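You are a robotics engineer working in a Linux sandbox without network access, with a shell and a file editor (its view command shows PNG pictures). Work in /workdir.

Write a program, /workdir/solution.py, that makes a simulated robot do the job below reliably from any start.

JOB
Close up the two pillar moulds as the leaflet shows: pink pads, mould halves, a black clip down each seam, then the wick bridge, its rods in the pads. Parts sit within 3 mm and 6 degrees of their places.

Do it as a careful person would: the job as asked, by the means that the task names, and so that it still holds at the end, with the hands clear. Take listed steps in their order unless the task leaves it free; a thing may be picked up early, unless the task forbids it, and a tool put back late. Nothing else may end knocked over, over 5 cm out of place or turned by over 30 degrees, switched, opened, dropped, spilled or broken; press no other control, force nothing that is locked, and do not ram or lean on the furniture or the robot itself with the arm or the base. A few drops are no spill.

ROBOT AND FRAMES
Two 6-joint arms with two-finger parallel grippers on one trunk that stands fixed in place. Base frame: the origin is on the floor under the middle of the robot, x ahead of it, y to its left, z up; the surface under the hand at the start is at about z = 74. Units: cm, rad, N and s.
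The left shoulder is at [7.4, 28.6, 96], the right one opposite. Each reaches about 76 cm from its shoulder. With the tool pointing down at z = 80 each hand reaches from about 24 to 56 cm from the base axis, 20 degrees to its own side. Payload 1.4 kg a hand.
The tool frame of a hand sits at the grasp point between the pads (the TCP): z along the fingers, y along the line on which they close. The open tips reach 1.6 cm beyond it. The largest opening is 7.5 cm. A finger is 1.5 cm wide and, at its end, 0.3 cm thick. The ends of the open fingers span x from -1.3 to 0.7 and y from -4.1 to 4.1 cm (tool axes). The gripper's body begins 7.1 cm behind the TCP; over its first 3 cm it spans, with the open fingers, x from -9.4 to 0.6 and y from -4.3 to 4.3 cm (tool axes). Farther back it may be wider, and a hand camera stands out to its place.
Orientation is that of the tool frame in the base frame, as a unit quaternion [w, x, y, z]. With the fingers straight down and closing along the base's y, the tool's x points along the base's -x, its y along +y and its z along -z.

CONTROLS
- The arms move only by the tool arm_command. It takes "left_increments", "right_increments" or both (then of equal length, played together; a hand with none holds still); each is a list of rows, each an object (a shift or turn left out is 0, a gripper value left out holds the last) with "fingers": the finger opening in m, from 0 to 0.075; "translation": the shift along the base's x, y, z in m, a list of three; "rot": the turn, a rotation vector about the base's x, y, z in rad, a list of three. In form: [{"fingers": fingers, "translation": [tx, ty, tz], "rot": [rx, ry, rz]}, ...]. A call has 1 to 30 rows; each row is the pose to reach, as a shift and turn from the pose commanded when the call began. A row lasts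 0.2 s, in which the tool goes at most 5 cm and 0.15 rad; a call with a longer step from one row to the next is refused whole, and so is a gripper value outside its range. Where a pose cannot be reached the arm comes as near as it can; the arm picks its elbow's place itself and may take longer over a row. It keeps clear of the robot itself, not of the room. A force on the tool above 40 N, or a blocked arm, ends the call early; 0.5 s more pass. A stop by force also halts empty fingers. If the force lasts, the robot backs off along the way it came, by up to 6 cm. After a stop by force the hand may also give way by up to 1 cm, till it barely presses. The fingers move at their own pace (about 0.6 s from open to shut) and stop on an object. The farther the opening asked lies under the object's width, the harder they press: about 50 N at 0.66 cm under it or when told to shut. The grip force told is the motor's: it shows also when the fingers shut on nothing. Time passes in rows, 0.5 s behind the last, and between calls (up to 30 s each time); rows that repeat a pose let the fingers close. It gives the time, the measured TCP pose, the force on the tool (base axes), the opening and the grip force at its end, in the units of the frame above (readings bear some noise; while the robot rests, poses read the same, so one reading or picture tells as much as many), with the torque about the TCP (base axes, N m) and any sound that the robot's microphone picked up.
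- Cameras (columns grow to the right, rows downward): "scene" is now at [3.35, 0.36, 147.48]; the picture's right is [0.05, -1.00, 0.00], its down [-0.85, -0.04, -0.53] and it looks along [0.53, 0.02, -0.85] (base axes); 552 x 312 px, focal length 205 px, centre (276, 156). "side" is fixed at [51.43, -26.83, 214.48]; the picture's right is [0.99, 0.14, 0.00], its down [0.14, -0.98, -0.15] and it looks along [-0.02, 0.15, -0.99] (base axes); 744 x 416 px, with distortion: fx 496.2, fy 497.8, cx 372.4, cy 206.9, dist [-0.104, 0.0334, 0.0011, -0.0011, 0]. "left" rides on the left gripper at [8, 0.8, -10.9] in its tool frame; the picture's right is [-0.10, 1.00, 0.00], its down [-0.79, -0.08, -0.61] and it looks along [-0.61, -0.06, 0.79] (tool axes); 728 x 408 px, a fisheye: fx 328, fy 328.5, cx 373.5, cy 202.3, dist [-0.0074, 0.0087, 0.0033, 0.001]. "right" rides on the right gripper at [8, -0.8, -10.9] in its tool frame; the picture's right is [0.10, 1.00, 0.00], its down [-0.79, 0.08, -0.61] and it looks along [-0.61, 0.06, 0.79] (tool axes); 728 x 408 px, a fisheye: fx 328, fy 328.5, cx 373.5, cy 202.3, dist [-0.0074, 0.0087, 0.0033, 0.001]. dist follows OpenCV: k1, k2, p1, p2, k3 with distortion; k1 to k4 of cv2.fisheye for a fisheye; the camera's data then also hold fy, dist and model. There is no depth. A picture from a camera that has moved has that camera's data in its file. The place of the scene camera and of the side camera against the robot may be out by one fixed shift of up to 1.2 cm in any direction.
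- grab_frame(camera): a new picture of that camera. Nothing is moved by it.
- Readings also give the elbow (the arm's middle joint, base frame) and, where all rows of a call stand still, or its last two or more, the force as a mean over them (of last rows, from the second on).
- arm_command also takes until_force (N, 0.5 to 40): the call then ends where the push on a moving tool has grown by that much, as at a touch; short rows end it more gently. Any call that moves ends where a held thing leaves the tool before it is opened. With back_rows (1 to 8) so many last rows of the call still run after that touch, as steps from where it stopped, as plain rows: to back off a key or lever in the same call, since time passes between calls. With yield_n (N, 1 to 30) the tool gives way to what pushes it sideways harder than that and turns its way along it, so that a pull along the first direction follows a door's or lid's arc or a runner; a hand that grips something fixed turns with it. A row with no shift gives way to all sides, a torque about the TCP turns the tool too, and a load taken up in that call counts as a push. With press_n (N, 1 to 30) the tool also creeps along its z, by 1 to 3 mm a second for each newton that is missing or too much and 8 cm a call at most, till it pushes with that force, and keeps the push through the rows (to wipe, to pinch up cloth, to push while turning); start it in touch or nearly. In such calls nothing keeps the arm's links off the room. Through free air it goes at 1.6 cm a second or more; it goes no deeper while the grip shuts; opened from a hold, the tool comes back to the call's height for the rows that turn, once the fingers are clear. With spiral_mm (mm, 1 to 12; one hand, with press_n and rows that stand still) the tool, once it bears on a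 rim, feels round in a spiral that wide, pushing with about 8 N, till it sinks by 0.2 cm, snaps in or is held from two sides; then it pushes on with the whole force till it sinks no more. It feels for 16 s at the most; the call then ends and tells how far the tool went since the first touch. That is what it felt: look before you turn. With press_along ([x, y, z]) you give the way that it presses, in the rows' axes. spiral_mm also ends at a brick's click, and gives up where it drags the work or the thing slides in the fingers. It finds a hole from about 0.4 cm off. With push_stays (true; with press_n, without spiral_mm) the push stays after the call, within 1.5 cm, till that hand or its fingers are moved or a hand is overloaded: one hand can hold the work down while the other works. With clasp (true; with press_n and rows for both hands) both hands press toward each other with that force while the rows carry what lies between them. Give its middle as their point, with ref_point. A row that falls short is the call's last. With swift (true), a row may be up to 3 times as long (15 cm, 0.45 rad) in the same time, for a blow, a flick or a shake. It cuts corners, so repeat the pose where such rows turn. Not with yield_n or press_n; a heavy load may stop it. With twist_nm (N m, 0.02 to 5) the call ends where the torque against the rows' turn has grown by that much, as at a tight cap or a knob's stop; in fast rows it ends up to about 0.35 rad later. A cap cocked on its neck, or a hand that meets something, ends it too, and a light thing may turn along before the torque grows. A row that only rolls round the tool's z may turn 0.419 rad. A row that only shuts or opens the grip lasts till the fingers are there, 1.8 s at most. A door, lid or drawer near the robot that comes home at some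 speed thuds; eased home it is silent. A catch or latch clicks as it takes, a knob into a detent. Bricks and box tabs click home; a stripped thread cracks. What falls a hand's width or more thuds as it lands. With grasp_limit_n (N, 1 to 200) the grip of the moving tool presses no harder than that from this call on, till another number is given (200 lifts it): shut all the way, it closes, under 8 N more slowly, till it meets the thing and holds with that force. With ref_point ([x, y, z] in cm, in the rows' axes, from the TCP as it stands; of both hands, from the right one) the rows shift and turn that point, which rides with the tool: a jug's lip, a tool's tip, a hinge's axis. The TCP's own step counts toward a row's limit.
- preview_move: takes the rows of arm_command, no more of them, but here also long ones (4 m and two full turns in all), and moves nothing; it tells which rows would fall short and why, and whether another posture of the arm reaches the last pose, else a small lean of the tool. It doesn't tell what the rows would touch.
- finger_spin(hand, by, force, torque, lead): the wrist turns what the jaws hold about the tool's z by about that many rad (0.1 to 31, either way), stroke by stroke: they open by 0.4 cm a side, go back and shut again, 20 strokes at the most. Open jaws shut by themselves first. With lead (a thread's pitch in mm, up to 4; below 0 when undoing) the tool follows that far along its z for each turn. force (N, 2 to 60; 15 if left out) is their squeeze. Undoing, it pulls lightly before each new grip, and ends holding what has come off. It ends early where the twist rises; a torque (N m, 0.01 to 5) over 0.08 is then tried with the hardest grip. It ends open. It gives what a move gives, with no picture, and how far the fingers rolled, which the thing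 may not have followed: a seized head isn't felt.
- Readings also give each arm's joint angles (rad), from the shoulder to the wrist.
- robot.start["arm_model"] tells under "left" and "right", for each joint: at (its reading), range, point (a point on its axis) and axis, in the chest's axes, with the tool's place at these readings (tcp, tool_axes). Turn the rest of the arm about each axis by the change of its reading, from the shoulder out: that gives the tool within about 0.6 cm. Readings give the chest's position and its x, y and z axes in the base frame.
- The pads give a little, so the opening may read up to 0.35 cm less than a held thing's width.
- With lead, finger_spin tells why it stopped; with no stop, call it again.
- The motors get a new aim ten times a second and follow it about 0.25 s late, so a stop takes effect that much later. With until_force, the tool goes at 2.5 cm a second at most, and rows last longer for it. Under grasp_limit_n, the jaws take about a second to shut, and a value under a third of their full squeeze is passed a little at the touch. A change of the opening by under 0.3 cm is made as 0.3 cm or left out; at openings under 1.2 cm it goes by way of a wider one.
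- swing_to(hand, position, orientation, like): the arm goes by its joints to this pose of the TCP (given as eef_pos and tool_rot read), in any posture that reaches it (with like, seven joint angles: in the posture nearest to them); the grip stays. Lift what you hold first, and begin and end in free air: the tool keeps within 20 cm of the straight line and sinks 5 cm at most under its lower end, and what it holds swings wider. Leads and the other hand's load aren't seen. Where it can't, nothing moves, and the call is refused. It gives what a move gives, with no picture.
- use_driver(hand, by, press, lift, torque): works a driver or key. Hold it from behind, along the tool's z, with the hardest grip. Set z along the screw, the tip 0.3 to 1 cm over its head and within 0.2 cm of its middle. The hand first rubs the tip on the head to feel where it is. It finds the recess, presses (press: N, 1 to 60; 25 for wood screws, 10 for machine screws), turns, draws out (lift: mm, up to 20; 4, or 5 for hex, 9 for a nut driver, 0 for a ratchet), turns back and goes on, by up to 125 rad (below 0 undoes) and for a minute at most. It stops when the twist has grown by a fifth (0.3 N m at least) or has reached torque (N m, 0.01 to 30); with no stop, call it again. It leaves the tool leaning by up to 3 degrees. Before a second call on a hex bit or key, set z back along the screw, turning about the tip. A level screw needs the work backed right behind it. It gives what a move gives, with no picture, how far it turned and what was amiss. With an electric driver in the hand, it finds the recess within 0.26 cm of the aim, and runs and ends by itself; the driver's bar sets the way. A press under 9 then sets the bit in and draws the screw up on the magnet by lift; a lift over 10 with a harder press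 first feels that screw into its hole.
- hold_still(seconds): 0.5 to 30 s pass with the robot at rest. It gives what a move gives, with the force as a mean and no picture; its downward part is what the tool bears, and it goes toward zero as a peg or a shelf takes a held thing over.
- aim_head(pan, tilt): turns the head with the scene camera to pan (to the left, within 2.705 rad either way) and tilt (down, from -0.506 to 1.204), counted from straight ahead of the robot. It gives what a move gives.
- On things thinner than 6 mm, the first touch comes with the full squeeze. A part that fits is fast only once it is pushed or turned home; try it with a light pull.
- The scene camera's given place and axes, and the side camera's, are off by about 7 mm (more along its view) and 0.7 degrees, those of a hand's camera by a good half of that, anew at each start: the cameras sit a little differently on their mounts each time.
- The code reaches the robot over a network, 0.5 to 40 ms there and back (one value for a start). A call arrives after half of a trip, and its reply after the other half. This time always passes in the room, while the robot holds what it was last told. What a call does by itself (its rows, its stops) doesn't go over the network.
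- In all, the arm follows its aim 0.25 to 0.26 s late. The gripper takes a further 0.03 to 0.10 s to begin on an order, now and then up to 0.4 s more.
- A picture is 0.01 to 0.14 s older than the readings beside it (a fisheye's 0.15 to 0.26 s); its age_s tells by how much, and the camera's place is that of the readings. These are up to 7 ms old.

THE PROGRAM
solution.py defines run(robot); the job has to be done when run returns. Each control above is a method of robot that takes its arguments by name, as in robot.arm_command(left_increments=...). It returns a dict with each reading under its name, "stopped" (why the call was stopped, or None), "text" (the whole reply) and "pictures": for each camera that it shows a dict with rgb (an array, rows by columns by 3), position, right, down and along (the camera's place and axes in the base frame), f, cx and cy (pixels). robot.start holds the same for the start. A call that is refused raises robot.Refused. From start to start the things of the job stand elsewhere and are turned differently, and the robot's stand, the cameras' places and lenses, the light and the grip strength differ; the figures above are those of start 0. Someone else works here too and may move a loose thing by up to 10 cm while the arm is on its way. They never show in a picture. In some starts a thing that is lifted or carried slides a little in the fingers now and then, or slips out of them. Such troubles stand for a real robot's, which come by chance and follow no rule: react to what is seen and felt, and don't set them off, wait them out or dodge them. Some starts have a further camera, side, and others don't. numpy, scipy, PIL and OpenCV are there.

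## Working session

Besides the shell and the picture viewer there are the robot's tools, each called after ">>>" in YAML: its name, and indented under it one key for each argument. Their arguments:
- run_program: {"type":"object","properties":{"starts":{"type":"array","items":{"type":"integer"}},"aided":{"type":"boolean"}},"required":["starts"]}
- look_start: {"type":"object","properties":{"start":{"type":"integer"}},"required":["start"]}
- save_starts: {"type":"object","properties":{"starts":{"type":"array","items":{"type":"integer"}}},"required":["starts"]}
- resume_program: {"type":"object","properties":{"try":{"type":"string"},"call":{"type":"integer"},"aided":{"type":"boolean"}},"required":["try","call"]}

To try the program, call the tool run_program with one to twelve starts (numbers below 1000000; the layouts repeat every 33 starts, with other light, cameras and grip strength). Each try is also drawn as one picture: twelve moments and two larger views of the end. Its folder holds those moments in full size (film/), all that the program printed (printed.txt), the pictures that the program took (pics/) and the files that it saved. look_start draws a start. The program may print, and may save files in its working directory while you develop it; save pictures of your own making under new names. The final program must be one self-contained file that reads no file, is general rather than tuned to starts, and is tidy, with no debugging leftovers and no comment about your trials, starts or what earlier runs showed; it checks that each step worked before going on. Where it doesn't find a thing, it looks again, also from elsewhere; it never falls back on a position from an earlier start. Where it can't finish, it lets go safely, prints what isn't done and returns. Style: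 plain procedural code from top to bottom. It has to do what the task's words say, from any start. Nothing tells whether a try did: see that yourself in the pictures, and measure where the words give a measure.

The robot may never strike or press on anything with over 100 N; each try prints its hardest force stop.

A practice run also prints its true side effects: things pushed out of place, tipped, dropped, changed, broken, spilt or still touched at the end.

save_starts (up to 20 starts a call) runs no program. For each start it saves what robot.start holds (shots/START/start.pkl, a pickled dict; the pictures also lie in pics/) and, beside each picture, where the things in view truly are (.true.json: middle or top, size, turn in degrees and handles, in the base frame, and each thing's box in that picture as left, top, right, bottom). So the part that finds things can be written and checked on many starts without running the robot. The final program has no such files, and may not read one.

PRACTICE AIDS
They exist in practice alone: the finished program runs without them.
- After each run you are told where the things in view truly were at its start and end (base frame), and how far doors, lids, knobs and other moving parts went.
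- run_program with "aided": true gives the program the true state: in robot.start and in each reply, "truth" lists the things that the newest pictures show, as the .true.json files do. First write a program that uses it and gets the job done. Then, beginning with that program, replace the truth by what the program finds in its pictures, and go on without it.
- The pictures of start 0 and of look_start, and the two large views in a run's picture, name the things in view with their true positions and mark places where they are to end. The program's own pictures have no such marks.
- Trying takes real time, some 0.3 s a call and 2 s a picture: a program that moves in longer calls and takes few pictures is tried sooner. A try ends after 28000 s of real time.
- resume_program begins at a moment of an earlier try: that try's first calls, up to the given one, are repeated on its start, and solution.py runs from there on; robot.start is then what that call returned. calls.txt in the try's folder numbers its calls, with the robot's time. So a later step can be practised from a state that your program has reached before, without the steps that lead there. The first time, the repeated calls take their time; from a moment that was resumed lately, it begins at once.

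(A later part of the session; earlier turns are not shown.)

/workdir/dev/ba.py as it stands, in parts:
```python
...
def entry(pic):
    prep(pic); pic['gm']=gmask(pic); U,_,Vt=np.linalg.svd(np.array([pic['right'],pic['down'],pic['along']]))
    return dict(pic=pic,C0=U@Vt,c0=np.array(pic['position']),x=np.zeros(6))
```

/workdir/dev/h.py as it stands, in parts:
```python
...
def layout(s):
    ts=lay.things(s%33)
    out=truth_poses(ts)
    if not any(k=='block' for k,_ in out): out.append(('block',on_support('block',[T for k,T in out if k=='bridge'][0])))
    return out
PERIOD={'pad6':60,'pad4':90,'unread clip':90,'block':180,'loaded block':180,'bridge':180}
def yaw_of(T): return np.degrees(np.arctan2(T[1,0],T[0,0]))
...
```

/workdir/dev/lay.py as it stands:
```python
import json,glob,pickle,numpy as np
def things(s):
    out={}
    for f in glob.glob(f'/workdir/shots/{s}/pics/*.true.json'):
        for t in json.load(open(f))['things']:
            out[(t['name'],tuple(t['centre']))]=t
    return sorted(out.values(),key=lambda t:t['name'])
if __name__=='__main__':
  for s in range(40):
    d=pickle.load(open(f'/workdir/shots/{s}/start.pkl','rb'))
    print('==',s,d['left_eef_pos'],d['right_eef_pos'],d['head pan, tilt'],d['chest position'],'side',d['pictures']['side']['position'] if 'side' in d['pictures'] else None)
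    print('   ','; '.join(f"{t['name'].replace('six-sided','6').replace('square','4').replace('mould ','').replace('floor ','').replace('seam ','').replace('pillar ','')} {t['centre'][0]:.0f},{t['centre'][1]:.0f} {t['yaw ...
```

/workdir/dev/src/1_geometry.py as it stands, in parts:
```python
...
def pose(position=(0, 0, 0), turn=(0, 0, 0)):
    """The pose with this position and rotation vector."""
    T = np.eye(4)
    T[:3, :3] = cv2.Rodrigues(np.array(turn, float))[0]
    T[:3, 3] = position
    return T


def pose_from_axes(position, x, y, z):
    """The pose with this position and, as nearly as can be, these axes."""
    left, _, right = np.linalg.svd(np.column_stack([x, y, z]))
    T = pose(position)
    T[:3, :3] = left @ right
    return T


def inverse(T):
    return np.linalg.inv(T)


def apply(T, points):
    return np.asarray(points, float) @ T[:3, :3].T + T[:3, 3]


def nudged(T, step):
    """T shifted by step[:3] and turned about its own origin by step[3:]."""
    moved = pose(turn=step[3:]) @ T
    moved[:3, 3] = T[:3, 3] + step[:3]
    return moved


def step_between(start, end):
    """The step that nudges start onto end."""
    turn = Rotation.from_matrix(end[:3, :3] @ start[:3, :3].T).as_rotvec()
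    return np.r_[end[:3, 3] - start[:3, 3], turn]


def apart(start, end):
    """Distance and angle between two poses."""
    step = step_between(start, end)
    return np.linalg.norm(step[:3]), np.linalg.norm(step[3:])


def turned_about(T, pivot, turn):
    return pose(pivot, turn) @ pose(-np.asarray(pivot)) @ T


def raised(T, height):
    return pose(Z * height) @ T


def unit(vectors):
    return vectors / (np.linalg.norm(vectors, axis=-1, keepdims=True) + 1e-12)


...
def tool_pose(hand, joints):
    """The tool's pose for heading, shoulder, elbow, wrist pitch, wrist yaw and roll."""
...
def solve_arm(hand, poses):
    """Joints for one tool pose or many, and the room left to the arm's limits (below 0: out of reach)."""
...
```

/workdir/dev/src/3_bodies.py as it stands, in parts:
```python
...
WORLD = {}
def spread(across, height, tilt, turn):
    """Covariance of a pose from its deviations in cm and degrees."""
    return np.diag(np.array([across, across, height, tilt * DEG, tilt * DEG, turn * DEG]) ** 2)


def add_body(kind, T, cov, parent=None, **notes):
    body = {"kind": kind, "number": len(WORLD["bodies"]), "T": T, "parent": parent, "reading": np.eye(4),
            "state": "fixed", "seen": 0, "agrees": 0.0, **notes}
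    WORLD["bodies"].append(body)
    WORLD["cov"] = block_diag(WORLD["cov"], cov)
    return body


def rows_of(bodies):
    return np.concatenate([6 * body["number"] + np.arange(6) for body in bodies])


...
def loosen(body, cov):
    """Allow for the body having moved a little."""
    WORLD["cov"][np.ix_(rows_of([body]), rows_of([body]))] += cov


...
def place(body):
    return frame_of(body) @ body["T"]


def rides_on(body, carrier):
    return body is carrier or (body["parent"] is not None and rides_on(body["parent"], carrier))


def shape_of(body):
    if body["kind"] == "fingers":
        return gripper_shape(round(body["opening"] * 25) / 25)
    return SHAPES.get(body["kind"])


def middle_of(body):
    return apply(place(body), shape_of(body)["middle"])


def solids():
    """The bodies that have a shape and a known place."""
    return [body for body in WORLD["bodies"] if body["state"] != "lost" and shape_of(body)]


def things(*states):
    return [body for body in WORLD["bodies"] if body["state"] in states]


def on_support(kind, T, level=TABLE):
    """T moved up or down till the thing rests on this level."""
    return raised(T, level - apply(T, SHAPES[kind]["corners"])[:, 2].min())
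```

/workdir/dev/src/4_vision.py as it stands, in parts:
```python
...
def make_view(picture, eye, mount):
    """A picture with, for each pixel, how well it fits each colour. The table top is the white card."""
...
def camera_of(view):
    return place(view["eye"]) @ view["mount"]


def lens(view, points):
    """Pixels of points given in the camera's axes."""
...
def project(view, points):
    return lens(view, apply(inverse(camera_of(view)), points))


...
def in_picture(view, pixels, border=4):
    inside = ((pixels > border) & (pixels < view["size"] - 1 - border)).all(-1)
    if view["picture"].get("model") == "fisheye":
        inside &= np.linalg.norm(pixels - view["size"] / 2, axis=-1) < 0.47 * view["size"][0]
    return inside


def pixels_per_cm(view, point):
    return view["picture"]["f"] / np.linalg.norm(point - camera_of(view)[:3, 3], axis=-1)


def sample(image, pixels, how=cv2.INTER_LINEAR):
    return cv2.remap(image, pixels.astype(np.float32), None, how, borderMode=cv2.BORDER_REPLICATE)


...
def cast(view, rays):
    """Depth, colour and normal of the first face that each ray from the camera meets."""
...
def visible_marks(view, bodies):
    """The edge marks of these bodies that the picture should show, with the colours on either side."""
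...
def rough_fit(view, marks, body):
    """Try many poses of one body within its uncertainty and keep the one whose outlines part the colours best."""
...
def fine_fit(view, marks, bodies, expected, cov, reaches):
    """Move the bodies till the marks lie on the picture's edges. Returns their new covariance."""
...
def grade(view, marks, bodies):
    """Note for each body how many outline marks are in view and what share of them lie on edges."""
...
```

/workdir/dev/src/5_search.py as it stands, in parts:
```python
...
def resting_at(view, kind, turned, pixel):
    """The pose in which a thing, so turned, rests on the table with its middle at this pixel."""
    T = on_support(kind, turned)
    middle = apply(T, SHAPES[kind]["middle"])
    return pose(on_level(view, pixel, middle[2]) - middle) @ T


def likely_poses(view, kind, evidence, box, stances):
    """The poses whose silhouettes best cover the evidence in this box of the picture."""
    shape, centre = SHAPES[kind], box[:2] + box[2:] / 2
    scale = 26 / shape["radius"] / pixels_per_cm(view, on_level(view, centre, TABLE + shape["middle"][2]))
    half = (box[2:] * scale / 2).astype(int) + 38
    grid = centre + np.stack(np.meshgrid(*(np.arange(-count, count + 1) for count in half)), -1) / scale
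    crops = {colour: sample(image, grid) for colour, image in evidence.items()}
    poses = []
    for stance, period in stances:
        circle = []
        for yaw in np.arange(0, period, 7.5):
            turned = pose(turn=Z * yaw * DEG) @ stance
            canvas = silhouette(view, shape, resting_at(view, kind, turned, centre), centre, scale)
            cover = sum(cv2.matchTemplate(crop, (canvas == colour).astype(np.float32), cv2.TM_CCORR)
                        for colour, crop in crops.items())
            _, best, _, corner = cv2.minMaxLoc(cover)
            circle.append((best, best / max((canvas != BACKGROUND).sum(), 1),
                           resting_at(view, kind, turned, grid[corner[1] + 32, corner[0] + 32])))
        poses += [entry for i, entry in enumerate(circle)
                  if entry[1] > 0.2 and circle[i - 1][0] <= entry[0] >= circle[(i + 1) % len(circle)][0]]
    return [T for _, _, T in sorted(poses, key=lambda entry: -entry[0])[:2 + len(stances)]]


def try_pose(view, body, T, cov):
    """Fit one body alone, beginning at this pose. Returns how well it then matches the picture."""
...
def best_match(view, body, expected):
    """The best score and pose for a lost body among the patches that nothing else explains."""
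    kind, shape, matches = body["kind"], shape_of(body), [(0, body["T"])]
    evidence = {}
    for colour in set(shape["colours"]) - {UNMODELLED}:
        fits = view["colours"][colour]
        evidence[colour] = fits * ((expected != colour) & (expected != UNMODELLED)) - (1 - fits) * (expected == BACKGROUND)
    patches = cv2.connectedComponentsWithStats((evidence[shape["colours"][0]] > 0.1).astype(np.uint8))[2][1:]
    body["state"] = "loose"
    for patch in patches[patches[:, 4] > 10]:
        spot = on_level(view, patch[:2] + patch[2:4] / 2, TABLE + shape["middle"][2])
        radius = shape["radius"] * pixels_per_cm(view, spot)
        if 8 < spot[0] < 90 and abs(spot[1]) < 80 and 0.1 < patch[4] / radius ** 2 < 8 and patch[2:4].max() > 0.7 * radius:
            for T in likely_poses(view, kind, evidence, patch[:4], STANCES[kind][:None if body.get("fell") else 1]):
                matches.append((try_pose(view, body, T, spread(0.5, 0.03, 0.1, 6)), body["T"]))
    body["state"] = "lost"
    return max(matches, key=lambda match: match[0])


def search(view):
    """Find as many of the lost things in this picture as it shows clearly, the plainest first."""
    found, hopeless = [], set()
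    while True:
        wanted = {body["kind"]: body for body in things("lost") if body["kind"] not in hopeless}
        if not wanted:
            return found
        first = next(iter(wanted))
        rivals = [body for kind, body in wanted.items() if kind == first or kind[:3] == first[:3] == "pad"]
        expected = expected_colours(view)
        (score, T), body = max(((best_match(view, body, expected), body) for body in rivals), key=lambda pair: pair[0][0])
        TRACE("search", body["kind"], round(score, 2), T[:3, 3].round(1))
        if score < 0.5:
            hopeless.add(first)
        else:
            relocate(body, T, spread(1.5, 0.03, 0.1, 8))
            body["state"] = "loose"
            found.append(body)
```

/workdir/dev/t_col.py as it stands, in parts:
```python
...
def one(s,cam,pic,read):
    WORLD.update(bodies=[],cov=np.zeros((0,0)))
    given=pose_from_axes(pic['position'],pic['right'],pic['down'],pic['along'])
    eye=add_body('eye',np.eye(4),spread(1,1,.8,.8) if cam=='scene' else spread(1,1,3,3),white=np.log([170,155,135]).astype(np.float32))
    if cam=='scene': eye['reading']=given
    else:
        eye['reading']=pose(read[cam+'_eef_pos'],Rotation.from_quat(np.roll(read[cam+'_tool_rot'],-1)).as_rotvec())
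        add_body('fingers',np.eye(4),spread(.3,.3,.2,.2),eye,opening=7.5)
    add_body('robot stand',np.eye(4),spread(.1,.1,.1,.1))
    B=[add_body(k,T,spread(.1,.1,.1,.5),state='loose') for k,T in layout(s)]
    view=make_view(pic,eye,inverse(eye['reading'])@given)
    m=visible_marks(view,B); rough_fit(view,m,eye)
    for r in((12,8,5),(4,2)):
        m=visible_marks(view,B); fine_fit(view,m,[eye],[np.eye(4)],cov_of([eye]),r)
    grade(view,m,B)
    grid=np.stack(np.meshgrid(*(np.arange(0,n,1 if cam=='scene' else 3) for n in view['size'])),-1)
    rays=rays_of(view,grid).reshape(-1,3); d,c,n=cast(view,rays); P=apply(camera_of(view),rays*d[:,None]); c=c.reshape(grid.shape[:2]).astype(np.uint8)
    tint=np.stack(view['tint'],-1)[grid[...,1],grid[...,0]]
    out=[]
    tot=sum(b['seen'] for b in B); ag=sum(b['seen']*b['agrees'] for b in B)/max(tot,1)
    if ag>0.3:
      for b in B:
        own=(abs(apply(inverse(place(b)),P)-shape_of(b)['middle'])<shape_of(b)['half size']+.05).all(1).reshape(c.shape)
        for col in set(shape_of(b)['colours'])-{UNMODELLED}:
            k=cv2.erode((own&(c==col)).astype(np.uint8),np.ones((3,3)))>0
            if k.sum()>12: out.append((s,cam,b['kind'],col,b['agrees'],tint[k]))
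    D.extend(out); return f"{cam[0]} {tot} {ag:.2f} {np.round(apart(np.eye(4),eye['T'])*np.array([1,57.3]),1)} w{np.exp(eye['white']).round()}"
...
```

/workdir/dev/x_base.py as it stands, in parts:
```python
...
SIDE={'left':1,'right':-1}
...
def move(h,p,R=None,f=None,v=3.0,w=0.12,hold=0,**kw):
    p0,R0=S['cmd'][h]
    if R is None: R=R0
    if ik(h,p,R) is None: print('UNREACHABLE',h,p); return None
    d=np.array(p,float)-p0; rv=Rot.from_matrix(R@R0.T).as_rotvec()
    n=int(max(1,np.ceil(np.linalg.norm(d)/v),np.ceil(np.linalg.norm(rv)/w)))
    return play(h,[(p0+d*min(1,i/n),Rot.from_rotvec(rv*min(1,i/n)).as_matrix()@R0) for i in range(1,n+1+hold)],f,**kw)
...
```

```bash
cd /workdir/dev && python - <<'E'
s=open('src/5_search.py').read()
s=s.replace('''def likely_poses(view, kind, evidence, box, stances):
    """The poses whose silhouettes best cover the evidence in this box of the picture."""
    shape, centre = SHAPES[kind], box[:2] + box[2:] / 2''','''def likely_poses(view, kind, evidence, patch, stances):
    """The poses whose silhouettes best cover a patch (left, top, width, height, area), with how well they do."""
    shape, centre = SHAPES[kind], patch[:2] + patch[2:4] / 2''')
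s=s.replace("half = (box[2:] * scale / 2)","half = (patch[2:4] * scale / 2)")
s=s.replace('''            circle.append((best, best / max((canvas != BACKGROUND).sum(), 1),
                           resting_at(view, kind, turned, grid[corner[1] + 32, corner[0] + 32])))
        poses += [entry for i, entry in enumerate(circle)
                  if entry[1] > 0.2 and circle[i - 1][0] <= entry[0] >= circle[(i + 1) % len(circle)][0]]
    return [T for _, _, T in sorted(poses, key=lambda entry: -entry[0])[:2 + len(stances)]]''','''            circle.append((best / scale / np.sqrt(patch[4] * (canvas != BACKGROUND).sum() + 1.0),
                           resting_at(view, kind, turned, grid[corner[1] + 32, corner[0] + 32])))
        poses += [entry for i, entry in enumerate(circle)
                  if entry[0] >= max(0.15, circle[i - 1][0], circle[(i + 1) % len(circle)][0])]
    return sorted(poses, key=lambda entry: -entry[0])[:2 + len(stances)]''')
s=s.replace('''            for T in likely_poses(view, kind, evidence, patch[:4], STANCES[kind][:None if body.get("fell") else 1]):
                matches.append((try_pose(view, body, T, spread(0.5, 0.03, 0.1, 6)), body["T"]))''','''            for cover, T in likely_poses(view, kind, evidence, patch, STANCES[kind][:None if body.get("fell") else 1]):
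                fit = try_pose(view, body, T, spread(0.5, 0.03, 0.1, 6))
                matches.append((0.65 * fit + 0.35 * cover, body["T"]))''')
s=s.replace('''def search(view):
    """Find as many of the lost things in this picture as it shows clearly, the plainest first."""''','''def search(view):
    """Find as many of the lost things as this picture shows clearly."""''')
s=s.replace('''            body["state"] = "loose"
            found.append(body)
''','''            body.update(state="loose", sharpest=pixels_per_cm(view, middle_of(body)), slot=np.zeros(4))
            found.append(body)
''')
open('src/5_search.py','w').write(s)
s=open('src/3_bodies.py').read()
s=s.replace('''    return [body for body in WORLD["bodies"] if body["state"] != "lost" and shape_of(body)]''','''    return [body for body in WORLD["bodies"]
            if shape_of(body) and not any(rides_on(body, lost) for lost in things("lost"))]''')
open('src/3_bodies.py','w').write(s)
E
cat > src/6_track.py <<'E'
# ---------------------------------------------------------------- keeping track from picture to picture

UNREST = {"loose": spread(0.02, 0.002, 0.01, 0.2), "seated": spread(0.015, 0.01, 0.15, 0.15),
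          "held": spread(0.02, 0.02, 0.4, 0.4)}
STEADY_ERROR, POSTURE_ERROR = spread(1.0, 1.0, 3.0, 3.0), spread(0.6, 0.6, 1.6, 1.6)


def allow_for_motion(eye, joints):
    """A camera's error has a steady part, and a part that changes as the joints move."""
    kept = np.exp(-np.linalg.norm(joints - eye["joints"]) / 1.2 - 0.02)
    own, steady = rows_of([eye]), rows_of([eye["steady"]])
    mix = np.eye(len(WORLD["cov"]))
    mix[own, own], mix[own, steady] = kept, 1 - kept
    WORLD["cov"] = mix @ WORLD["cov"] @ mix.T
    loosen(eye, (1 - kept ** 2) * eye["unsteady"])
    eye["T"] = nudged(eye["T"], (1 - kept) * step_between(eye["T"], eye["steady"]["T"]))
    eye["joints"] = joints


def fit_all(view, shown, expected):
    """Fit the edges of the shown bodies together. Returns the covariance that results."""
    for reaches in ((12, 8, 5), (4, 3, 2)):
        marks = visible_marks(view, shown)
        cov = fine_fit(view, marks, WORLD["bodies"], expected, WORLD["cov"], reaches)
    grade(view, marks, shown)
    return cov


def doubtful(body):
    return body["seen"] >= 12 and body["agrees"] < 0.5


def forget(thing):
    thing["state"] = "lost"
    if thing["kind"] == "clip":
        thing["kind"] = "unread clip"


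def find_nearby(view, thing):
    """Try to fit a thing that is not quite where it was thought to be. Tells whether that worked."""
    T, seen, agreed, kept = thing["T"], thing["seen"], thing["agrees"], WORLD["cov"].copy()
    flat = thing["parent"] is None and abs(on_support(thing["kind"], T)[2, 3] - T[2, 3]) < 0.2
    leeway = spread(0.6, 0.02, 0.1, 8) if flat else spread(0.4, 0.4, 7, 7)
    loosen(thing, leeway)
    rough_fit(view, visible_marks(view, [thing]), thing)
    try_pose(view, thing, thing["T"], leeway / 4)
    TRACE("nearby", thing["kind"], thing["number"], seen, round(agreed, 2), thing["seen"], round(thing["agrees"], 2), np.round(apart(T, thing["T"]), 2))
    if thing["seen"] > 0.6 * seen and thing["agrees"] > max(0.6, agreed + 0.15):
        return True
    WORLD["cov"] = kept
    thing.update(T=T, seen=seen, agrees=agreed)
    return False


def track(view):
    """Bring all poses in line with a picture, and forget loose things that are plainly not where they were."""
    eye, expected = view["eye"], [body["T"] for body in WORLD["bodies"]]
    other_hands = [arm["eye"] for arm in WORLD["arms"].values() if arm["eye"] is not eye]
    shown = [body for body in solids() if not any(rides_on(body, hand) for hand in other_hands)]
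    marks = visible_marks(view, shown)
    for body in WORLD["bodies"]:
        if rides_on(body, eye):
            rough_fit(view, marks, body)
    cov = fit_all(view, shown, expected)
    misfits = [body for body in shown if doubtful(body) and body["state"] != "fixed"]
    if misfits:
        sound = [body for body in shown if not any(body is misfit for misfit in misfits)]
        fit_all(view, sound, expected)
        for thing in misfits:
            if find_nearby(view, thing):
                expected[thing["number"]] = thing["T"]
                sound.append(thing)
            elif thing["state"] == "loose" and thing["agrees"] < 0.35 and in_plain_view(view, thing):
                TRACE("forget", thing["kind"], thing["number"])
                forget(thing)
        cov = fit_all(view, sound, expected)
    WORLD["cov"] = cov


def unhidden(view, points, slack):
    """Which of these points the picture should show, if what lies this close before them doesn't count."""
    points = apply(inverse(camera_of(view)), points)
    return in_picture(view, lens(view, points)) & (cast(view, unit(points))[0] > np.linalg.norm(points, axis=1) - slack)


def in_plain_view(view, thing):
    shape = shape_of(thing)
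    corners = apply(place(thing), shape["corners"])
    near = view["eye"] is WORLD["eyes"]["scene"] or pixels_per_cm(view, middle_of(thing)) > 8
    return near and unhidden(view, corners, 2 * shape["radius"]).mean() > 0.5


def read_clip(view, clip):
    """Weigh which side of a clip has the slot: it shows as a stripe down the middle of that side."""
    probes = np.array([[-0.97, y, z] for z in np.linspace(1.4, 3.8, 7) for y in (-0.68, -0.15, 0.15, 0.68)])
    for side in range(4):
        points = apply(place(clip) @ pose(turn=Z * side * np.pi / 2), probes)
        pixels = project(view, points).reshape(-1, 4, 2)
        down = unit(pixels[0, 0] - pixels[-1, 0])
        width = abs((pixels[3, 3] - pixels[3, 0]) @ [down[1], -down[0]])
        rows = unhidden(view, points, 0.15).reshape(-1, 4).all(1)
        if width > 7 and rows.sum() >= 4 and np.linalg.norm(pixels[0, 0] - pixels[-1, 0]) > 8:
            light = np.log(sample(view["linear"], pixels[rows]).sum(2) + 0.003) / 2
            stripe = np.median(light[:, [0, 3]].min(1) - light[:, 1:3].min(1))
            TRACE("stripe", clip["number"], side, round(width), round(float(stripe), 2))
            clip["slot"][side] += np.clip((stripe - 0.1) / 0.06, -1, 2) * min(1, width / 14)
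    second, first = np.argsort(np.clip(clip["slot"], -1.5, 9))[-2:]
    if clip["slot"][first] - max(clip["slot"][second], -1.5) > 0.95:
        clip.update(kind="clip", T=clip["T"] @ pose(turn=Z * first * np.pi / 2))


def take_in(camera, picture, joints):
    """Learn what a picture tells."""
    eye = WORLD["eyes"][camera]
    given = pose_from_axes(*(picture[name] for name in ("position", "right", "down", "along")))
    eye["reading"] = given @ inverse(eye["mount"])
    allow_for_motion(eye, joints)
    for thing in things(*UNREST):
        loosen(thing, UNREST[thing["state"]])
    view = make_view(picture, eye, eye["mount"])
    track(view)
    if search(view):
        track(view)
    for thing in things("loose", "held"):
        if thing["kind"] == "unread clip" and thing["seen"] > 25 and thing["agrees"] > 0.65:
            read_clip(view, thing)
    return view


def look(camera):
    picture = WORLD["robot"].grab_frame(camera=camera)["pictures"][camera]
    return take_in(camera, picture, WORLD["joints"][camera])


E
cat > src/7_motion.py <<'E'
# ---------------------------------------------------------------- moving the arms

PINCH = np.array([0.2, 0.0, 1.0])     # the middle of the fingers' hold, in tool axes
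CARRY_LEVEL = TABLE + 13.5
PARKED = {hand: np.array([0.8 * side, -0.25, 1.9, 1.2, 0, 0]) for hand, side in SIDE.items()}
GRIPPER_CORNERS = np.array([[x, side * y, z] for side in (-1, 1) for x, y, z in (
    (0.7, 1.5, 1.6), (-0.3, 1.5, 1.6), (-9.4, 4.7, -6.6), (1.0, 6.0, -6.6), (10.0, 2.2, -9.8), (10.0, 2.2, -13.5))])


class Setback(Exception):
    """A step did not work; the part is to be looked for and tried again."""


def note(reply):
    """Keep the readings of a reply."""
    for hand, arm in WORLD["arms"].items():
        turn = Rotation.from_quat(np.roll(reply[hand + "_tool_rot"], -1)).as_rotvec()
        arm["eye"]["reading"] = pose(reply[hand + "_eef_pos"], turn)
        arm["fingers"]["opening"] = max(reply[hand + "_gripper_width"], 0)
        arm["force"] = np.array(reply[hand + "_wrist_force"])
        WORLD["joints"][hand] = np.array(reply[hand + "_joint angles"])
    WORLD["joints"]["scene"] = np.array(reply["head pan, tilt"])


def finger_pose(hand):
    return place(WORLD["arms"][hand]["fingers"])


def held_by(hand):
    return next((thing for thing in things("held") if thing["parent"] is WORLD["arms"][hand]["fingers"]), None)


def as_read(hand, poses):
    """What the arm reads when its fingers truly have these poses."""
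    arm = WORLD["arms"][hand]
    return poses @ inverse(arm["eye"]["T"] @ arm["fingers"]["T"])


def play(hand, commands, opening=None):
    """Command these poses, one a row."""
    arm = WORLD["arms"][hand]
    for first in range(0, len(commands), 22):
        chunk = commands[first:first + 22]
        steps = [step_between(arm["command"], T) for T in chunk]
        grip = {} if opening is None else {"fingers": float(opening) / 100}
        rows = [{"translation": (step[:3] / 100).tolist(), "rot": step[3:].tolist(), **grip} for step in steps]
        reply = WORLD["robot"].arm_command(**{hand + "_increments": rows})
        note(reply)
        arm["command"] = arm["eye"]["reading"] if reply["stopped"] else chunk[-1]
        if reply["stopped"]:
            raise Setback(reply["stopped"])


def rows_along(hand, nodes, speed=4.0):
    """Rows that lead from the present command through these commands, beginning and ending gently."""
    nodes = [WORLD["arms"][hand]["command"]] + list(nodes)
    steps = np.array([step_between(a, b) for a, b in zip(nodes, nodes[1:])])
    lengths = np.maximum(np.linalg.norm(steps[:, :3], axis=1) / speed, np.linalg.norm(steps[:, 3:], axis=1) / 0.135)
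    ends = np.r_[0, np.cumsum(lengths + 1e-6)]
    count = int(np.ceil(ends[-1])) + 2
    pace = np.minimum(np.minimum(np.arange(count), np.arange(count)[::-1]) + 1, 3)
    marks = np.interp(np.cumsum(pace) / pace.sum() * ends[-1], ends, np.arange(len(nodes))) - 1e-9
    return [nudged(nodes[int(mark)], steps[int(mark)] * (mark % 1)) for mark in marks]


def command_for(hand, goal):
    """The command that should take the fingers to a pose close by, the arm trailing it as it does now."""
    return nudged(WORLD["arms"][hand]["command"], step_between(finger_pose(hand), goal))


def glide(hand, goal, speed=1.0):
    rows = rows_along(hand, [command_for(hand, goal)], speed)
    play(hand, rows + rows[-1:])


def steer(hand, goal):
    """Come down on a pose close by, every joint arriving from the same side each time, so that its slack repeats."""
    command = command_for(hand, within_reach(hand, goal))
    joints, room = solve_arm(hand, raised(command, 0.9))
    slack = np.array([0.012, 0, 0, 0, 0.016, 0.016])
    wound = tool_pose(hand, np.clip(joints + slack, JOINT_LOW, JOINT_HIGH))
    back = step_between(command, wound)
    play(hand, rows_along(hand, [wound], 2.0) + [nudged(command, back * share) for share in (0.6, 0.3, 0.1, 0, 0)])


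def set_fingers(hand, opening):
    play(hand, [WORLD["arms"][hand]["command"]] * 3, opening)


def lowest_point(hand, T):
    """The height of the lowest point of the gripper and its load, with the fingers at this pose."""
    thing = held_by(hand)
    load = apply(thing["T"], shape_of(thing)["corners"]) if thing else np.zeros((0, 3))
    return apply(T, np.r_[GRIPPER_CORNERS, load])[:, 2].min()


def within_reach(hand, T):
    """This pose of the fingers, leaned about the foot of their load no more than the arm needs."""
    thing = held_by(hand)
    pivot = apply(T, thing["T"][:3, 3] if thing else PINCH)
    axis = unit(np.cross(apply(T, -WRIST_TO_TCP) - SHOULDER[hand], Z))
    leans = sorted(np.arange(-30, 70, 2), key=abs)
    leaned = np.array([turned_about(T, pivot, axis * lean * DEG) for lean in leans])
    best = leaned[np.minimum(solve_arm(hand, as_read(hand, leaned))[1], 0).argmax()]
    return raised(best, max(0, lowest_point(hand, T) - lowest_point(hand, best)))


def way_up(hand, T):
    """Poses of the fingers from T straight up to where all is clear of the things on the table."""
    height = max(0, CARRY_LEVEL - lowest_point(hand, T))
    return [within_reach(hand, raised(T, lift)) for lift in np.linspace(0, height, 1 + int(np.ceil(height / 1.5)))]


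def travel(hand, goal, opening=None):
    """Take the fingers up, across and down to a pose."""
    arm = WORLD["arms"][hand]
    up, down = way_up(hand, finger_pose(hand)), way_up(hand, goal)[::-1]
    ends = np.clip(solve_arm(hand, as_read(hand, np.array([up[-1], down[0]])))[0], JOINT_LOW, JOINT_HIGH)
    error = inverse(as_read(hand, np.eye(4)))
    across = [way_up(hand, tool_pose(hand, joints) @ error)[-1] for joints in np.linspace(*ends, 14)[1:-1]]
    rows = rows_along(hand, as_read(hand, np.array(up[1:] + across + down)))
    play(hand, rows + rows[-1:], opening)
    distance, angle = apart(arm["command"], arm["eye"]["reading"])
    if distance > 1.8 or angle > 3 * DEG:
        TRACE("resync", distance, angle)
        arm["command"] = arm["eye"]["reading"]


def park(hand):
    """Take an arm out of the other's way and out of the head's view."""
    goal = tool_pose(hand, PARKED[hand])
    if apart(WORLD["arms"][hand]["eye"]["reading"], goal)[0] > 4:
        travel(hand, goal @ inverse(as_read(hand, np.eye(4))))


E
cat > src/8_plan.py <<'E'
# ---------------------------------------------------------------- choosing grips

DOWN = pose(turn=Y * np.pi)


@functools.lru_cache(maxsize=None)
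def grips_for(kind):
    """The ways to hold a part: the fingers' poses in its frame, their tilts and what else speaks against each."""
    tilts, sides = np.arange(-30, 61, 5), int(kind[-1]) if kind[-1].isdigit() else 4
    faces = (np.arange(sides) + 0.5) * 360 / sides
    if kind.startswith("pad"):
        holds = [(Z * 2.05, face, 0, 0) for face in faces]
    elif kind.startswith("half"):
        tilts = tilts[tilts >= -10]
        holds = [(apply(pose(turn=Z * face * DEG), [APOTHEM[sides] + WALL / 2, 0, HALF_HEIGHT - 0.75]), face + flip, 0, 0)
                 for face in faces[:sides // 2] for flip in (0, 180)]
    elif kind.endswith("clip"):
        holds = [(Z * 3.5, face, 0, 0.5 * (face % 180 == 0)) for face in (0, 90, 180, 270)]
    else:
        holds = [([along, 0, ROD_LENGTH + 0.75], face, skew, 0.03 * abs(along) + 1.5 * (skew != 0))
                 for along in (-5, -2.5, 0, 2.5, 5) for face in (90, 270) for skew in (-35, 0, 35)]
    grips = []
    for (point, face, skew, cost), tilt in itertools.product(holds, tilts):
        centring = 0.5 - 0.022 * tilt if kind.startswith("half") else 0
        grips.append((pose(point, Z * (face - 90) * DEG) @ DOWN @ pose(X * centring, X * skew * DEG)
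                      @ pose(turn=-Y * tilt * DEG) @ pose(-PINCH), tilt, cost))
    return tuple(np.array(column) for column in zip(*grips))


def family(kind):
    return kind.split()[-1].rstrip("46")


def grip_width(kind):
    return {"pad6": 4.3, "pad4": 3.9}.get(kind) or {"half": WALL, "clip": 1.95, "bridge": 1.6}[family(kind)]


def gripper_gaps(poses, points, opening):
    """For each pose of the fingers, how far the gripper stays from the nearest of these points."""
    if not len(points) or not len(poses):
        return np.full(len(poses), 10.0)
    x, y, z = ((points - poses[:, None, :3, 3]) @ poses[:, :3, :3]).transpose(2, 0, 1)
    back, front, thick = (np.interp(z, FINGER[:, 0], FINGER[:, column]) for column in (1, 2, 3))
    boxes = [(back, front, opening / 2 + thick, -7.1, 1.6), (-9.4, 1.0, max(4.7, opening / 2 + 2.6), -26, -6.6),
             (0, 10.0, 2.2, -13.5, -9.8)]
    return np.min([np.maximum(np.maximum(np.maximum(x0 - x, x - x1), abs(y) - y1), np.maximum(z0 - z, z - z1)).min(1)
                   for x0, x1, y1, z0, z1 in boxes], 0)


def obstacles(near, but=None):
    """Points on everything round this place, except on one thing."""
    clouds = [apply(place(body), CLOUDS[body["kind"]]) for body in solids()
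              if body is not but and body["kind"] in CLOUDS and body["state"] != "held"]
    points = np.concatenate(clouds + [WORLD["clutter"]])
    return points[np.linalg.norm(points - near, axis=1) < 28]


def crowding(thing, T):
    """For each grip on a thing at this pose, the cost of coming close to the table and to other things."""
    poses = T @ grips_for(thing["kind"])[0]
    heights = (poses[:, 2, :3] @ GRIPPER_CORNERS.T + poses[:, 2, 3:] - TABLE)
    usable = (heights[:, :4].min(1) > -0.3) & (heights[:, 4:].min(1) > 0.8)
    gaps = np.full(len(poses), -1.0)
    gaps[usable] = np.minimum(gripper_gaps(poses[usable], obstacles(T[:3, 3], thing), grip_width(thing["kind"]) + 1.2),
                              heights[usable, 4:].min(1) - 0.8)
    return np.where(gaps < -0.3, np.inf, 2 * np.clip(1 - gaps / 1.5, 0, 2) ** 2)


def strain(hand, kind, places, lift):
    """For each place of a thing and each grip, the cost of the arm being near its limits there or just above."""
    poses = np.asarray(places)[:, None] @ grips_for(kind)[0]
    room = np.minimum(*(solve_arm(hand, as_read(hand, raised(poses, height)))[1] for height in (0, lift)))
    return np.where(room < 0.0, np.inf, 2.5 * np.clip(1 - room / 0.12, 0, 1) ** 2)


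def spare_places(thing):
    """Upright poses on free parts of the table, each with a cost for how close other things are."""
    spots = WORLD["free table"]
    points = np.concatenate([apply(place(body), CLOUDS[body["kind"]][::3]) for body in solids()
                             if body is not thing and body["kind"] in CLOUDS])
    gaps = np.linalg.norm(spots[:, None, :2] - points[:, :2], axis=2).min(1) - shape_of(thing)["half size"][0]
    centred = pose(-shape_of(thing)["middle"] * [1, 1, 0])
    turns = np.array([pose(turn=Z * yaw * DEG) @ centred for yaw in range(0, 360, 20)])
    places = np.array([pose(spot) @ turns for spot in spots[gaps > 2]]).reshape(-1, 4, 4)
    return places, np.repeat(np.clip(1 - gaps[gaps > 2] / 7, 0, 1), len(turns))


STRAIGHT_LIFT = {"pad": 2.0, "half": 3.0, "clip": 5.5, "bridge": 2.5}


def plan_move(thing, seats):
    """Choose a hand, a grip, and the number of a seat, or else a spare place from which a seat can be reached."""
    kind, start = thing["kind"], place(thing)
    grips, tilts, costs = grips_for(kind)
    lifting, seating = (tilts / 50) ** 2, costs + ((tilts - 5) / 25) ** 2
    pick = np.array([strain(hand, kind, [start], 1.0)[0] for hand in SIDE]) + crowding(thing, start)
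    seat = (np.array([strain(hand, kind, seats, STRAIGHT_LIFT[family(kind)]) for hand in SIDE])
            + [crowding(thing, T) for T in seats] + seating)
    direct = pick[:, None] + seat
    side, number, grip = np.unravel_index(direct.argmin(), direct.shape)
    plans = [(direct.min() + (100 if kind == "unread clip" else 0), side, grip, number, None)]
    if plans[0][0] > pick.min() + seat.min() + 1.5 and kind != "bridge":
        places, tight = spare_places(thing)
        way = sum(np.linalg.norm(places[:, :3, 3] - T[:3, 3], axis=1) for T in (start, seats[0])) / 100
        there = np.array([strain(hand, kind, places, 4.0) for hand in SIDE]).transpose(1, 0, 2)
        rough = tight + way + (there + pick + lifting).min((1, 2)) + (there + seat.min(1)).min((1, 2))
        for index in np.argsort(rough)[:60:4]:
            here = there[index] + crowding(thing, places[index])
            first = here + pick + lifting
            cost = 1.2 + tight[index] + way[index] + first.min() + (here + seat.min(1)).min()
            plans.append((cost, *np.unravel_index(first.argmin(), first.shape), None, places[index]))
    cost, side, grip, number, spare = min(plans, key=lambda plan: plan[0])
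    TRACE("plan", kind, thing["number"], list(SIDE)[side], "tilt", tilts[grip], "extra", costs[grip], "cost", round(cost, 2), "direct", round(direct.min(), 2), "pick", round(pick.min(), 2), "seat", round(seat.min(), 2), None if spare is None else spare[:2, 3].round())
    if not np.isfinite(cost):
        raise Setback("no grip reaches it")
    return list(SIDE)[side], grips[grip], number, spare


# The steps of the leaflet: the kind of part and its seat on the base. The rear is the base's +y side.
STEPS = [
    [(f"pad{sides}", pose([x, 0, PLATE_TOP])) for sides, x in SOCKET_X.items()],
    [(f"half{sides}", pose([x, 0, LEDGE])) for sides, x in SOCKET_X.items()],
    [(f"half{sides}", pose([x, 0, LEDGE], Z * np.pi)) for sides, x in SOCKET_X.items()],
    [("clip", pose([x, 0, LEDGE + HALF_HEIGHT + CLIP_CAP - CLIP_HEIGHT], Z * turn) @ pose(X * CLIP_OUT))
     for x, turn in ((SOCKET_X[6], 0), (SOCKET_X[4], np.pi), (SOCKET_X[6], np.pi), (SOCKET_X[4], 0))],
    [("bridge", pose(Z * (LEDGE + HALF_HEIGHT + CLIP_CAP - ROD_LENGTH)))]]


def alike_seats(kind, seat):
    """The seat in all the turns in which the part is the same."""
    count = {"pad6": 6, "pad4": 4, "bridge": 2}.get(kind, 1)
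    return [seat @ pose(turn=Z * 2 * np.pi * turn / count) for turn in range(count)]


E
cat > t_plan.py <<'E'
exec(open('/workdir/dev/h.py').read())
LAST=[]
def TRACE(*a): LAST[:]=a
for s in (list(map(int,sys.argv[1:])) or range(33)):
    WORLD.update(bodies=[],cov=np.zeros((0,0)),arms={},clutter=np.zeros((0,3)))
    for h in SIDE:
        e=add_body('eye',np.eye(4),np.eye(6)); WORLD['arms'][h]=dict(eye=e,fingers=add_body('fingers',np.eye(4),np.eye(6),e,opening=3))
    add_body('robot stand',np.eye(4),np.eye(6))
    B=[add_body(k,T,np.eye(6),state='loose') for k,T in layout(s)]
    base=[b for b in B if b['kind']=='base'][0]
    P=np.array([place(b)[:2,3] for b in B],np.float32); hull=cv2.convexHull(P)
    WORLD['free table']=np.array([[x,y,74.] for x in range(20,70,3) for y in range(-50,50,3) if cv2.pointPolygonTest(hull,(x,y),True)>-1])
    out=[];t=time.time()
    for step in STEPS:
        for kind,seat in step:
            th=min((b for b in things('loose') if b['kind']==kind),key=lambda b:np.hypot(*place(b)[:2,3]))
            seats=[place(base)@T for T in alike_seats(kind,seat)]; txt=kind[0]+kind[-1]
            for k in range(3):
                try: h,g,n,sp=plan_move(th,seats)
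                except Setback: txt+=f' FAIL(p{LAST[13]} s{LAST[15]})'; break
                txt+=f' {h[0].upper()}{LAST[5]}'+('*' if LAST[7]>=.5 else '')+(f'({LAST[9]:.0f})' if LAST[9]>5 else '')
                if sp is None: break
                th['T']=sp
            th['T']=seats[0]; th['state']='seated'; out.append(txt)
    print(s,'|'.join(out),f'{time.time()-t:.0f}s')
E
python t_plan.py
```

```text
0 p6 R0|p4 R0|h6 L5|h4 R5|h6 L50 L10|h4 R10|cp FAIL(p0.0 sinf)|cp FAIL(p0.0 sinf)|cp FAIL(p0.0 sinf)|cp FAIL(p0.0 sinf)|be L0 2s
1 p6 FAIL(pinf s2.67)|p4 R0|h6 R35 R25|h4 R5|h6 FAIL(pinf s0.64)|h4 R30 R10|cp FAIL(p0.0 sinf)|cp FAIL(p0.0 sinf)|cp FAIL(p0.0 sinf)|cp FAIL(p0.0 sinf)|be FAIL(p0.0 s1.27) 2s
2 p6 L0|p4 R15|h6 L5|h4 R-10|h6 L20|h4 R10 R20|cp FAIL(p0.0 sinf)|cp FAIL(p0.0 sinf)|cp FAIL(p0.0 sinf)|cp FAIL(p0.0 sinf)|be L5 2s
3 p6 R15|p4 R0|h6 L0 R5|h4 R25 R5|h6 L0 R5|h4 R45 R10|cp FAIL(p0.0 sinf)|cp FAIL(p0.0 sinf)|cp FAIL(p0.0 sinf)|cp FAIL(p0.0 sinf)|be L30* 3s
4 p6 L0|p4 L20|h6 L5|h4 R0 L25|h6 L25|h4 R30 L30|cp FAIL(p0.0 sinf)|cp FAIL(p0.0 sinf)|cp FAIL(pinf sinf)|cp FAIL(pinf sinf)|be L-10 2s
5 p6 L0|p4 L0|h6 L5|h4 R15|h6 L10|h4 R15|cp FAIL(p0.0 sinf)|cp FAIL(p0.0 sinf)|cp FAIL(p0.0 sinf)|cp FAIL(p0.0 sinf)|be L0 1s
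6 p6 L0|p4 R40|h6 L5|h4 L20|h6 L30 L5|h4 R15 L15|cp FAIL(p0.0 sinf)|cp FAIL(p0.0 sinf)|cp FAIL(p0.0 sinf)|cp FAIL(p0.0 sinf)|be L20 3s
7 p6 L50(7)|p4 FAIL(pinf s1.91)|h6 L10 R25|h4 R20|h6 L30 R25|h4 R5|cp FAIL(p0.0 sinf)|cp FAIL(p0.0 sinf)|cp FAIL(p0.0 sinf)|cp FAIL(p0.0 sinf)|be L45 3s
8 p6 L20|p4 R0|h6 L25|h4 R20|h6 L50 L25|h4 FAIL(pinf s0.16)|cp FAIL(p0.0 sinf)|cp FAIL(p0.0 sinf)|cp FAIL(p0.0 sinf)|cp FAIL(p0.0 sinf)|be L20 2s
9 p6 L0|p4 L0|h6 L5|h4 R5|h6 L5|h4 L10|cp FAIL(p0.0 sinf)|cp FAIL(p0.0 sinf)|cp FAIL(p0.0 sinf)|cp FAIL(p0.0 sinf)|be L0 1s
10 p6 L0|p4 L20|h6 L5|h4 R35|h6 L10|h4 R30|cp FAIL(p0.0 sinf)|cp FAIL(p0.0 sinf)|cp FAIL(p0.0 sinf)|cp FAIL(p0.0 sinf)|be L20 1s
11 p6 L0|p4 R0|h6 L5|h4 R5|h6 L5|h4 R10|cp FAIL(p0.04 sinf)|cp FAIL(p0.0 sinf)|cp FAIL(p0.0 sinf)|cp FAIL(p0.0 sinf)|be L5 1s
12 p6 L0|p4 L0|h6 L30|h4 L35|h6 L30|h4 R0 L5|cp FAIL(p0.0 sinf)|cp FAIL(p0.0 sinf)|cp FAIL(p0.0 sinf)|cp FAIL(p0.0 sinf)|be L0 2s
13 p6 L0|p4 R15|h6 L15|h4 R0 R15|h6 L20|h4 R35 R15|cp FAIL(p0.0 sinf)|cp FAIL(p0.0 sinf)|cp FAIL(p0.0 sinf)|cp FAIL(p0.0 sinf)|be L-5 2s
14 p6 L0|p4 R0|h6 L15|h4 R5|h6 L0|h4 R25|cp FAIL(p0.0 sinf)|cp FAIL(p0.0 sinf)|cp FAIL(p0.0 sinf)|cp FAIL(p0.0 sinf)|be L0 1s
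15 p6 L0|p4 L0|h6 L5|h4 R5|h6 L25 L5|h4 R15|cp FAIL(p0.0 sinf)|cp FAIL(p0.0 sinf)|cp FAIL(p0.0 sinf)|cp FAIL(p0.0 sinf)|be L5 2s
16 p6 L0|p4 L10|h6 L5|h4 L5|h6 L25 L5|h4 R0 L10|cp FAIL(p0.0 sinf)|cp FAIL(p0.0 sinf)|cp FAIL(p0.0 sinf)|cp FAIL(p0.0 sinf)|be L25 2s
17 p6 L0|p4 R35|h6 L10|h4 R0 R20|h6 L40 L10|h4 R20|cp FAIL(p0.0 sinf)|cp FAIL(p0.0 sinf)|cp FAIL(p0.0 sinf)|cp FAIL(p0.0 sinf)|be L25 2s
18 p6 L0|p4 L30|h6 R40|h4 R20|h6 L15|h4 R20|cp FAIL(p0.0 sinf)|cp FAIL(p0.0 sinf)|cp FAIL(p0.0 sinf)|cp FAIL(p0.0 sinf)|be L0 2s
19 p6 L0|p4 R20|h6 L0 L20|h4 R25|h6 L10|h4 R20|cp FAIL(p0.0 sinf)|cp FAIL(p0.0 sinf)|cp FAIL(p0.0 sinf)|cp FAIL(p0.0 sinf)|be L35 2s
20 p6 R0|p4 R15|h6 R20|h4 R5|h6 L10|h4 R10|cp FAIL(p0.0 sinf)|cp FAIL(p0.0 sinf)|cp FAIL(p0.0 sinf)|cp FAIL(p0.0 sinf)|be L25 1s
21 p6 L0|p4 R0|h6 L5|h4 R15|h6 R55 L5|h4 R10|cp FAIL(p0.0 sinf)|cp FAIL(p0.0 sinf)|cp FAIL(p0.0 sinf)|cp FAIL(p0.0 sinf)|be L10 2s
22 p6 L0|p4 L0|h6 L5|h4 R5|h6 L-10 L10|h4 R10|cp FAIL(p0.0 sinf)|cp FAIL(p0.0 sinf)|cp FAIL(p0.0 sinf)|cp FAIL(p0.0 sinf)|be L0 2s
23 p6 L0|p4 R0|h6 R25|h4 R5|h6 L20|h4 R5|cp FAIL(p0.0 sinf)|cp FAIL(p0.0 sinf)|cp FAIL(p2.68 sinf)|cp FAIL(p0.0 sinf)|be L0 1s
24 p6 L40|p4 R15|h6 L5|h4 R25|h6 L30 L5|h4 R20|cp FAIL(p0.0 sinf)|cp FAIL(p0.0 sinf)|cp FAIL(p0.0 sinf)|cp FAIL(p0.0 sinf)|be L0 2s
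25 p6 L15|p4 R40(6)|h6 L25|h4 L45|h6 L0|h4 R45|cp FAIL(p0.0 sinf)|cp FAIL(p0.0 sinf)|cp FAIL(p0.0 sinf)|cp FAIL(p0.36 sinf)|be L15* 2s
26 p6 L0|p4 R30|h6 L25 L5|h4 R5|h6 L10|h4 R10|cp FAIL(p0.0 sinf)|cp FAIL(p0.0 sinf)|cp FAIL(p0.0 sinf)|cp FAIL(p0.0 sinf)|be L5 1s
27 p6 L20|p4 L5|h6 L25|h4 R10|h6 L35|h4 R0 R10|cp FAIL(p0.0 sinf)|cp FAIL(p0.0 sinf)|cp FAIL(p0.0 sinf)|cp FAIL(p0.0 sinf)|be L-5 1s
28 p6 L0|p4 R5|h6 L5|h4 L30 L5|h6 L5|h4 R15|cp FAIL(p0.0 sinf)|cp FAIL(p0.0 sinf)|cp FAIL(p0.0 sinf)|cp FAIL(p0.0 sinf)|be L10 1s
29 p6 L0|p4 R20|h6 R5|h4 L-10|h6 L10|h4 R25|cp FAIL(p0.0 sinf)|cp FAIL(p0.0 sinf)|cp FAIL(p0.0 sinf)|cp FAIL(p0.0 sinf)|be L0 1s
30 p6 L15|p4 L0|h6 R20|h4 R5|h6 L20|h4 R10|cp FAIL(p0.0 sinf)|cp FAIL(p0.0 sinf)|cp FAIL(p0.0 sinf)|cp FAIL(p0.0 sinf)|be L10 1s
31 p6 L5|p4 R30|h6 L5|h4 R30 L30|h6 L25|h4 R25 L30|cp FAIL(p0.0 sinf)|cp FAIL(p0.0 sinf)|cp FAIL(p0.0 sinf)|cp FAIL(p0.0 sinf)|be L30 2s
32 p6 L20|p4 L45(6)|h6 L25|h4 R0 L5|h6 L45|h4 R35 L15|cp FAIL(p0.0 sinf)|cp FAIL(p0.0 sinf)|cp FAIL(p0.0 sinf)|cp FAIL(p0.0 sinf)|be L25 2s
```

```bash
cd /workdir/dev && python - <<'E'
s=open('src/8_plan.py').read()
a=s.index("@functools.lru_cache"); b=s.index("def family(")
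s=s[:a]+'''def wall_hold(sides, tilt):
    """How deep and how far along to pinch a mould's wall, so that the tilted fingers clear the walls beside it."""
    outline = np.concatenate([np.linspace(FINGER[i, [edge, 0]], FINGER[i + 1, [edge, 0]], 40)
                              for edge in (1, 2) for i in (1, 2, 3)]) - PINCH[::2]
    along, down = (outline @ pose(turn=Y * tilt * DEG)[:3:2, :3:2]).T
    for depth in np.arange(0.8, -0.3, -0.05):
        sunk = along[down > -depth]
        if np.ptp(sunk) < 2 * APOTHEM[sides] * np.tan(np.pi / sides) - 0.55:
            break
    return depth, -(sunk.min() + sunk.max()) / 2


def grip_pose(point, face, tilt, along=0.0, skew=0.0):
    """The fingers closing on this point, across the direction face; angles are in degrees."""
    return (pose(point, Z * (face - 90) * DEG) @ DOWN @ pose(X * along, X * skew * DEG)
            @ pose(turn=-Y * tilt * DEG) @ pose(-PINCH))


@functools.lru_cache(maxsize=None)
def grips_for(kind):
    """The ways to hold a part: the fingers' poses in its frame, their tilts and what else speaks against each."""
    sides, grips = 6 if kind.endswith("6") else 4, []
    faces = (np.arange(sides) + 0.5) * 360 / sides
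    for tilt in range(-28, 77, 4):
        if family(kind) == "pad":
            grips += [(grip_pose(Z * 2.05, face, tilt, max(0, tilt - 30) / 35), tilt, 0) for face in faces]
        elif family(kind) == "half":
            depth, along = wall_hold(sides, tilt)
            point = [APOTHEM[sides] + WALL / 2, 0, HALF_HEIGHT - depth]
            grips += [(pose(turn=Z * face * DEG) @ grip_pose(point, flip, tilt, along), tilt, 3 * (0.8 - depth) ** 2)
                      for face in faces[:sides // 2] for flip in (0, 180)]
        elif family(kind) == "clip":
            grips += [(grip_pose(Z * 3.5, face, tilt), tilt, 0) for face in (0, 90, 180, 270)]
        else:
            grips += [(grip_pose(Z * (ROD_LENGTH + 0.75), face, tilt, along, skew), tilt, abs(along) / 20 + abs(skew) / 15)
                      for along in (-5, -2.5, 0, 2.5, 5) for face in (90, 270) for skew in (-35, 0, 35)]
    return tuple(np.array(column) for column in zip(*grips))


'''+s[b:]
a=s.index("def gripper_gaps("); b=s.index("def obstacles(")
s=s[:a]+'''def gripper_gaps(poses, points, width):
    """For each pose of the fingers, opened a little beyond this width, the gripper's distance from these points."""
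    if not len(points) or not len(poses):
        return np.full(len(poses), 10.0)
    x, y, z = ((points - poses[:, None, :3, 3]) @ poses[:, :3, :3]).transpose(2, 0, 1)
    back, front, thick = (np.interp(z, FINGER[:, 0], FINGER[:, column]) for column in (1, 2, 3))
    boxes = [(back, front, width / 2, width / 2 + 0.6 + thick, -7.1, 1.6),
             (-9.4, 1.0, -9, max(4.7, width / 2 + 3.2), -26, -6.6), (0, 10.2, -9, 2.2, -13.3, -9.8)]
    return np.min([functools.reduce(np.maximum, (x0 - x, x - x1, y0 - abs(y), abs(y) - y1, z0 - z, z - z1)).min(1)
                   for x0, x1, y0, y1, z0, z1 in boxes], 0)


'''+s[b:]
s=s.replace('grip_width(thing["kind"]) + 1.2),','grip_width(thing["kind"])),').replace("(heights[:, 4:].min(1) > 0.8)","(heights[:, 4:].min(1) > 0.4)").replace("heights[usable, 4:].min(1) - 0.8)","heights[usable, 4:].min(1) - 0.4)").replace("gaps < -0.3, np.inf","gaps < -0.2, np.inf")
open('src/8_plan.py','w').write(s)
s=open('src/7_motion.py').read()
s=s.replace("(10.0, 2.2, -9.8), (10.0, 2.2, -13.5)","(8.7, 2.2, -9.8), (10.2, 2.2, -11.7)")
open('src/7_motion.py','w').write(s)
E
sed -i "s/LAST\[7\]>=.5/LAST[7]>=1/" t_plan.py; python t_plan.py 0 1 3 4 7 8 11 25 32
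```

```text
0 p6 R16|p4 R0|h6 L8|h4 R8|h6 L52 L12|h4 R8|cp R0 R4|cp R4|cp R12|cp R24 R4|be L4 8s
1 p6 R56(10) R24|p4 R0|h6 R36 R24|h4 R4|h6 FAIL(pinf s0.6)|h4 R28 R8|cp R0 R20|cp R12|cp R0 R40|cp R-4|be FAIL(p0.0 s1.28) 6s
3 p6 R16|p4 R0|h6 L0 R8|h4 R24 R4|h6 L0 R8|h4 R44 R8|cp R4|cp R4|cp R4|cp R8|be L28* 5s
4 p6 L0|p4 L24|h6 L8|h4 R0 L24|h6 L24|h4 R24 L28|cp R0 L-12|cp R0 L-16|cp R60(6) R24|cp FAIL(pinf sinf)|be L36 6s
7 p6 L48(6)|p4 FAIL(pinf s1.91)|h6 L12 R24|h4 R16|h6 L28 R28|h4 R8|cp R16|cp R8|cp R0 R36|cp R20|be L44 6s
8 p6 L20|p4 R0|h6 L24|h4 R20|h6 L48 L24|h4 R64(8) L8|cp R36|cp L24 L12|cp R28 L36|cp R8|be L20 6s
11 p6 L0|p4 R0|h6 L8|h4 R4|h6 L8|h4 R8|cp R-28 R8|cp R4|cp R0 L8|cp R4|be L4 4s
25 p6 L16|p4 R40|h6 L24|h4 L44|h6 L4|h4 R44|cp FAIL(p0.0 sinf)|cp FAIL(p0.0 s10.62)|cp FAIL(p0.0 sinf)|cp R52(9) R56(6)|be L16* 5s
32 p6 L20|p4 L40(5)|h6 L28|h4 R4 L4|h6 L44|h4 R32 L12|cp L32|cp R0 L-8|cp R-24|cp R0 L4|be L24 7s
```

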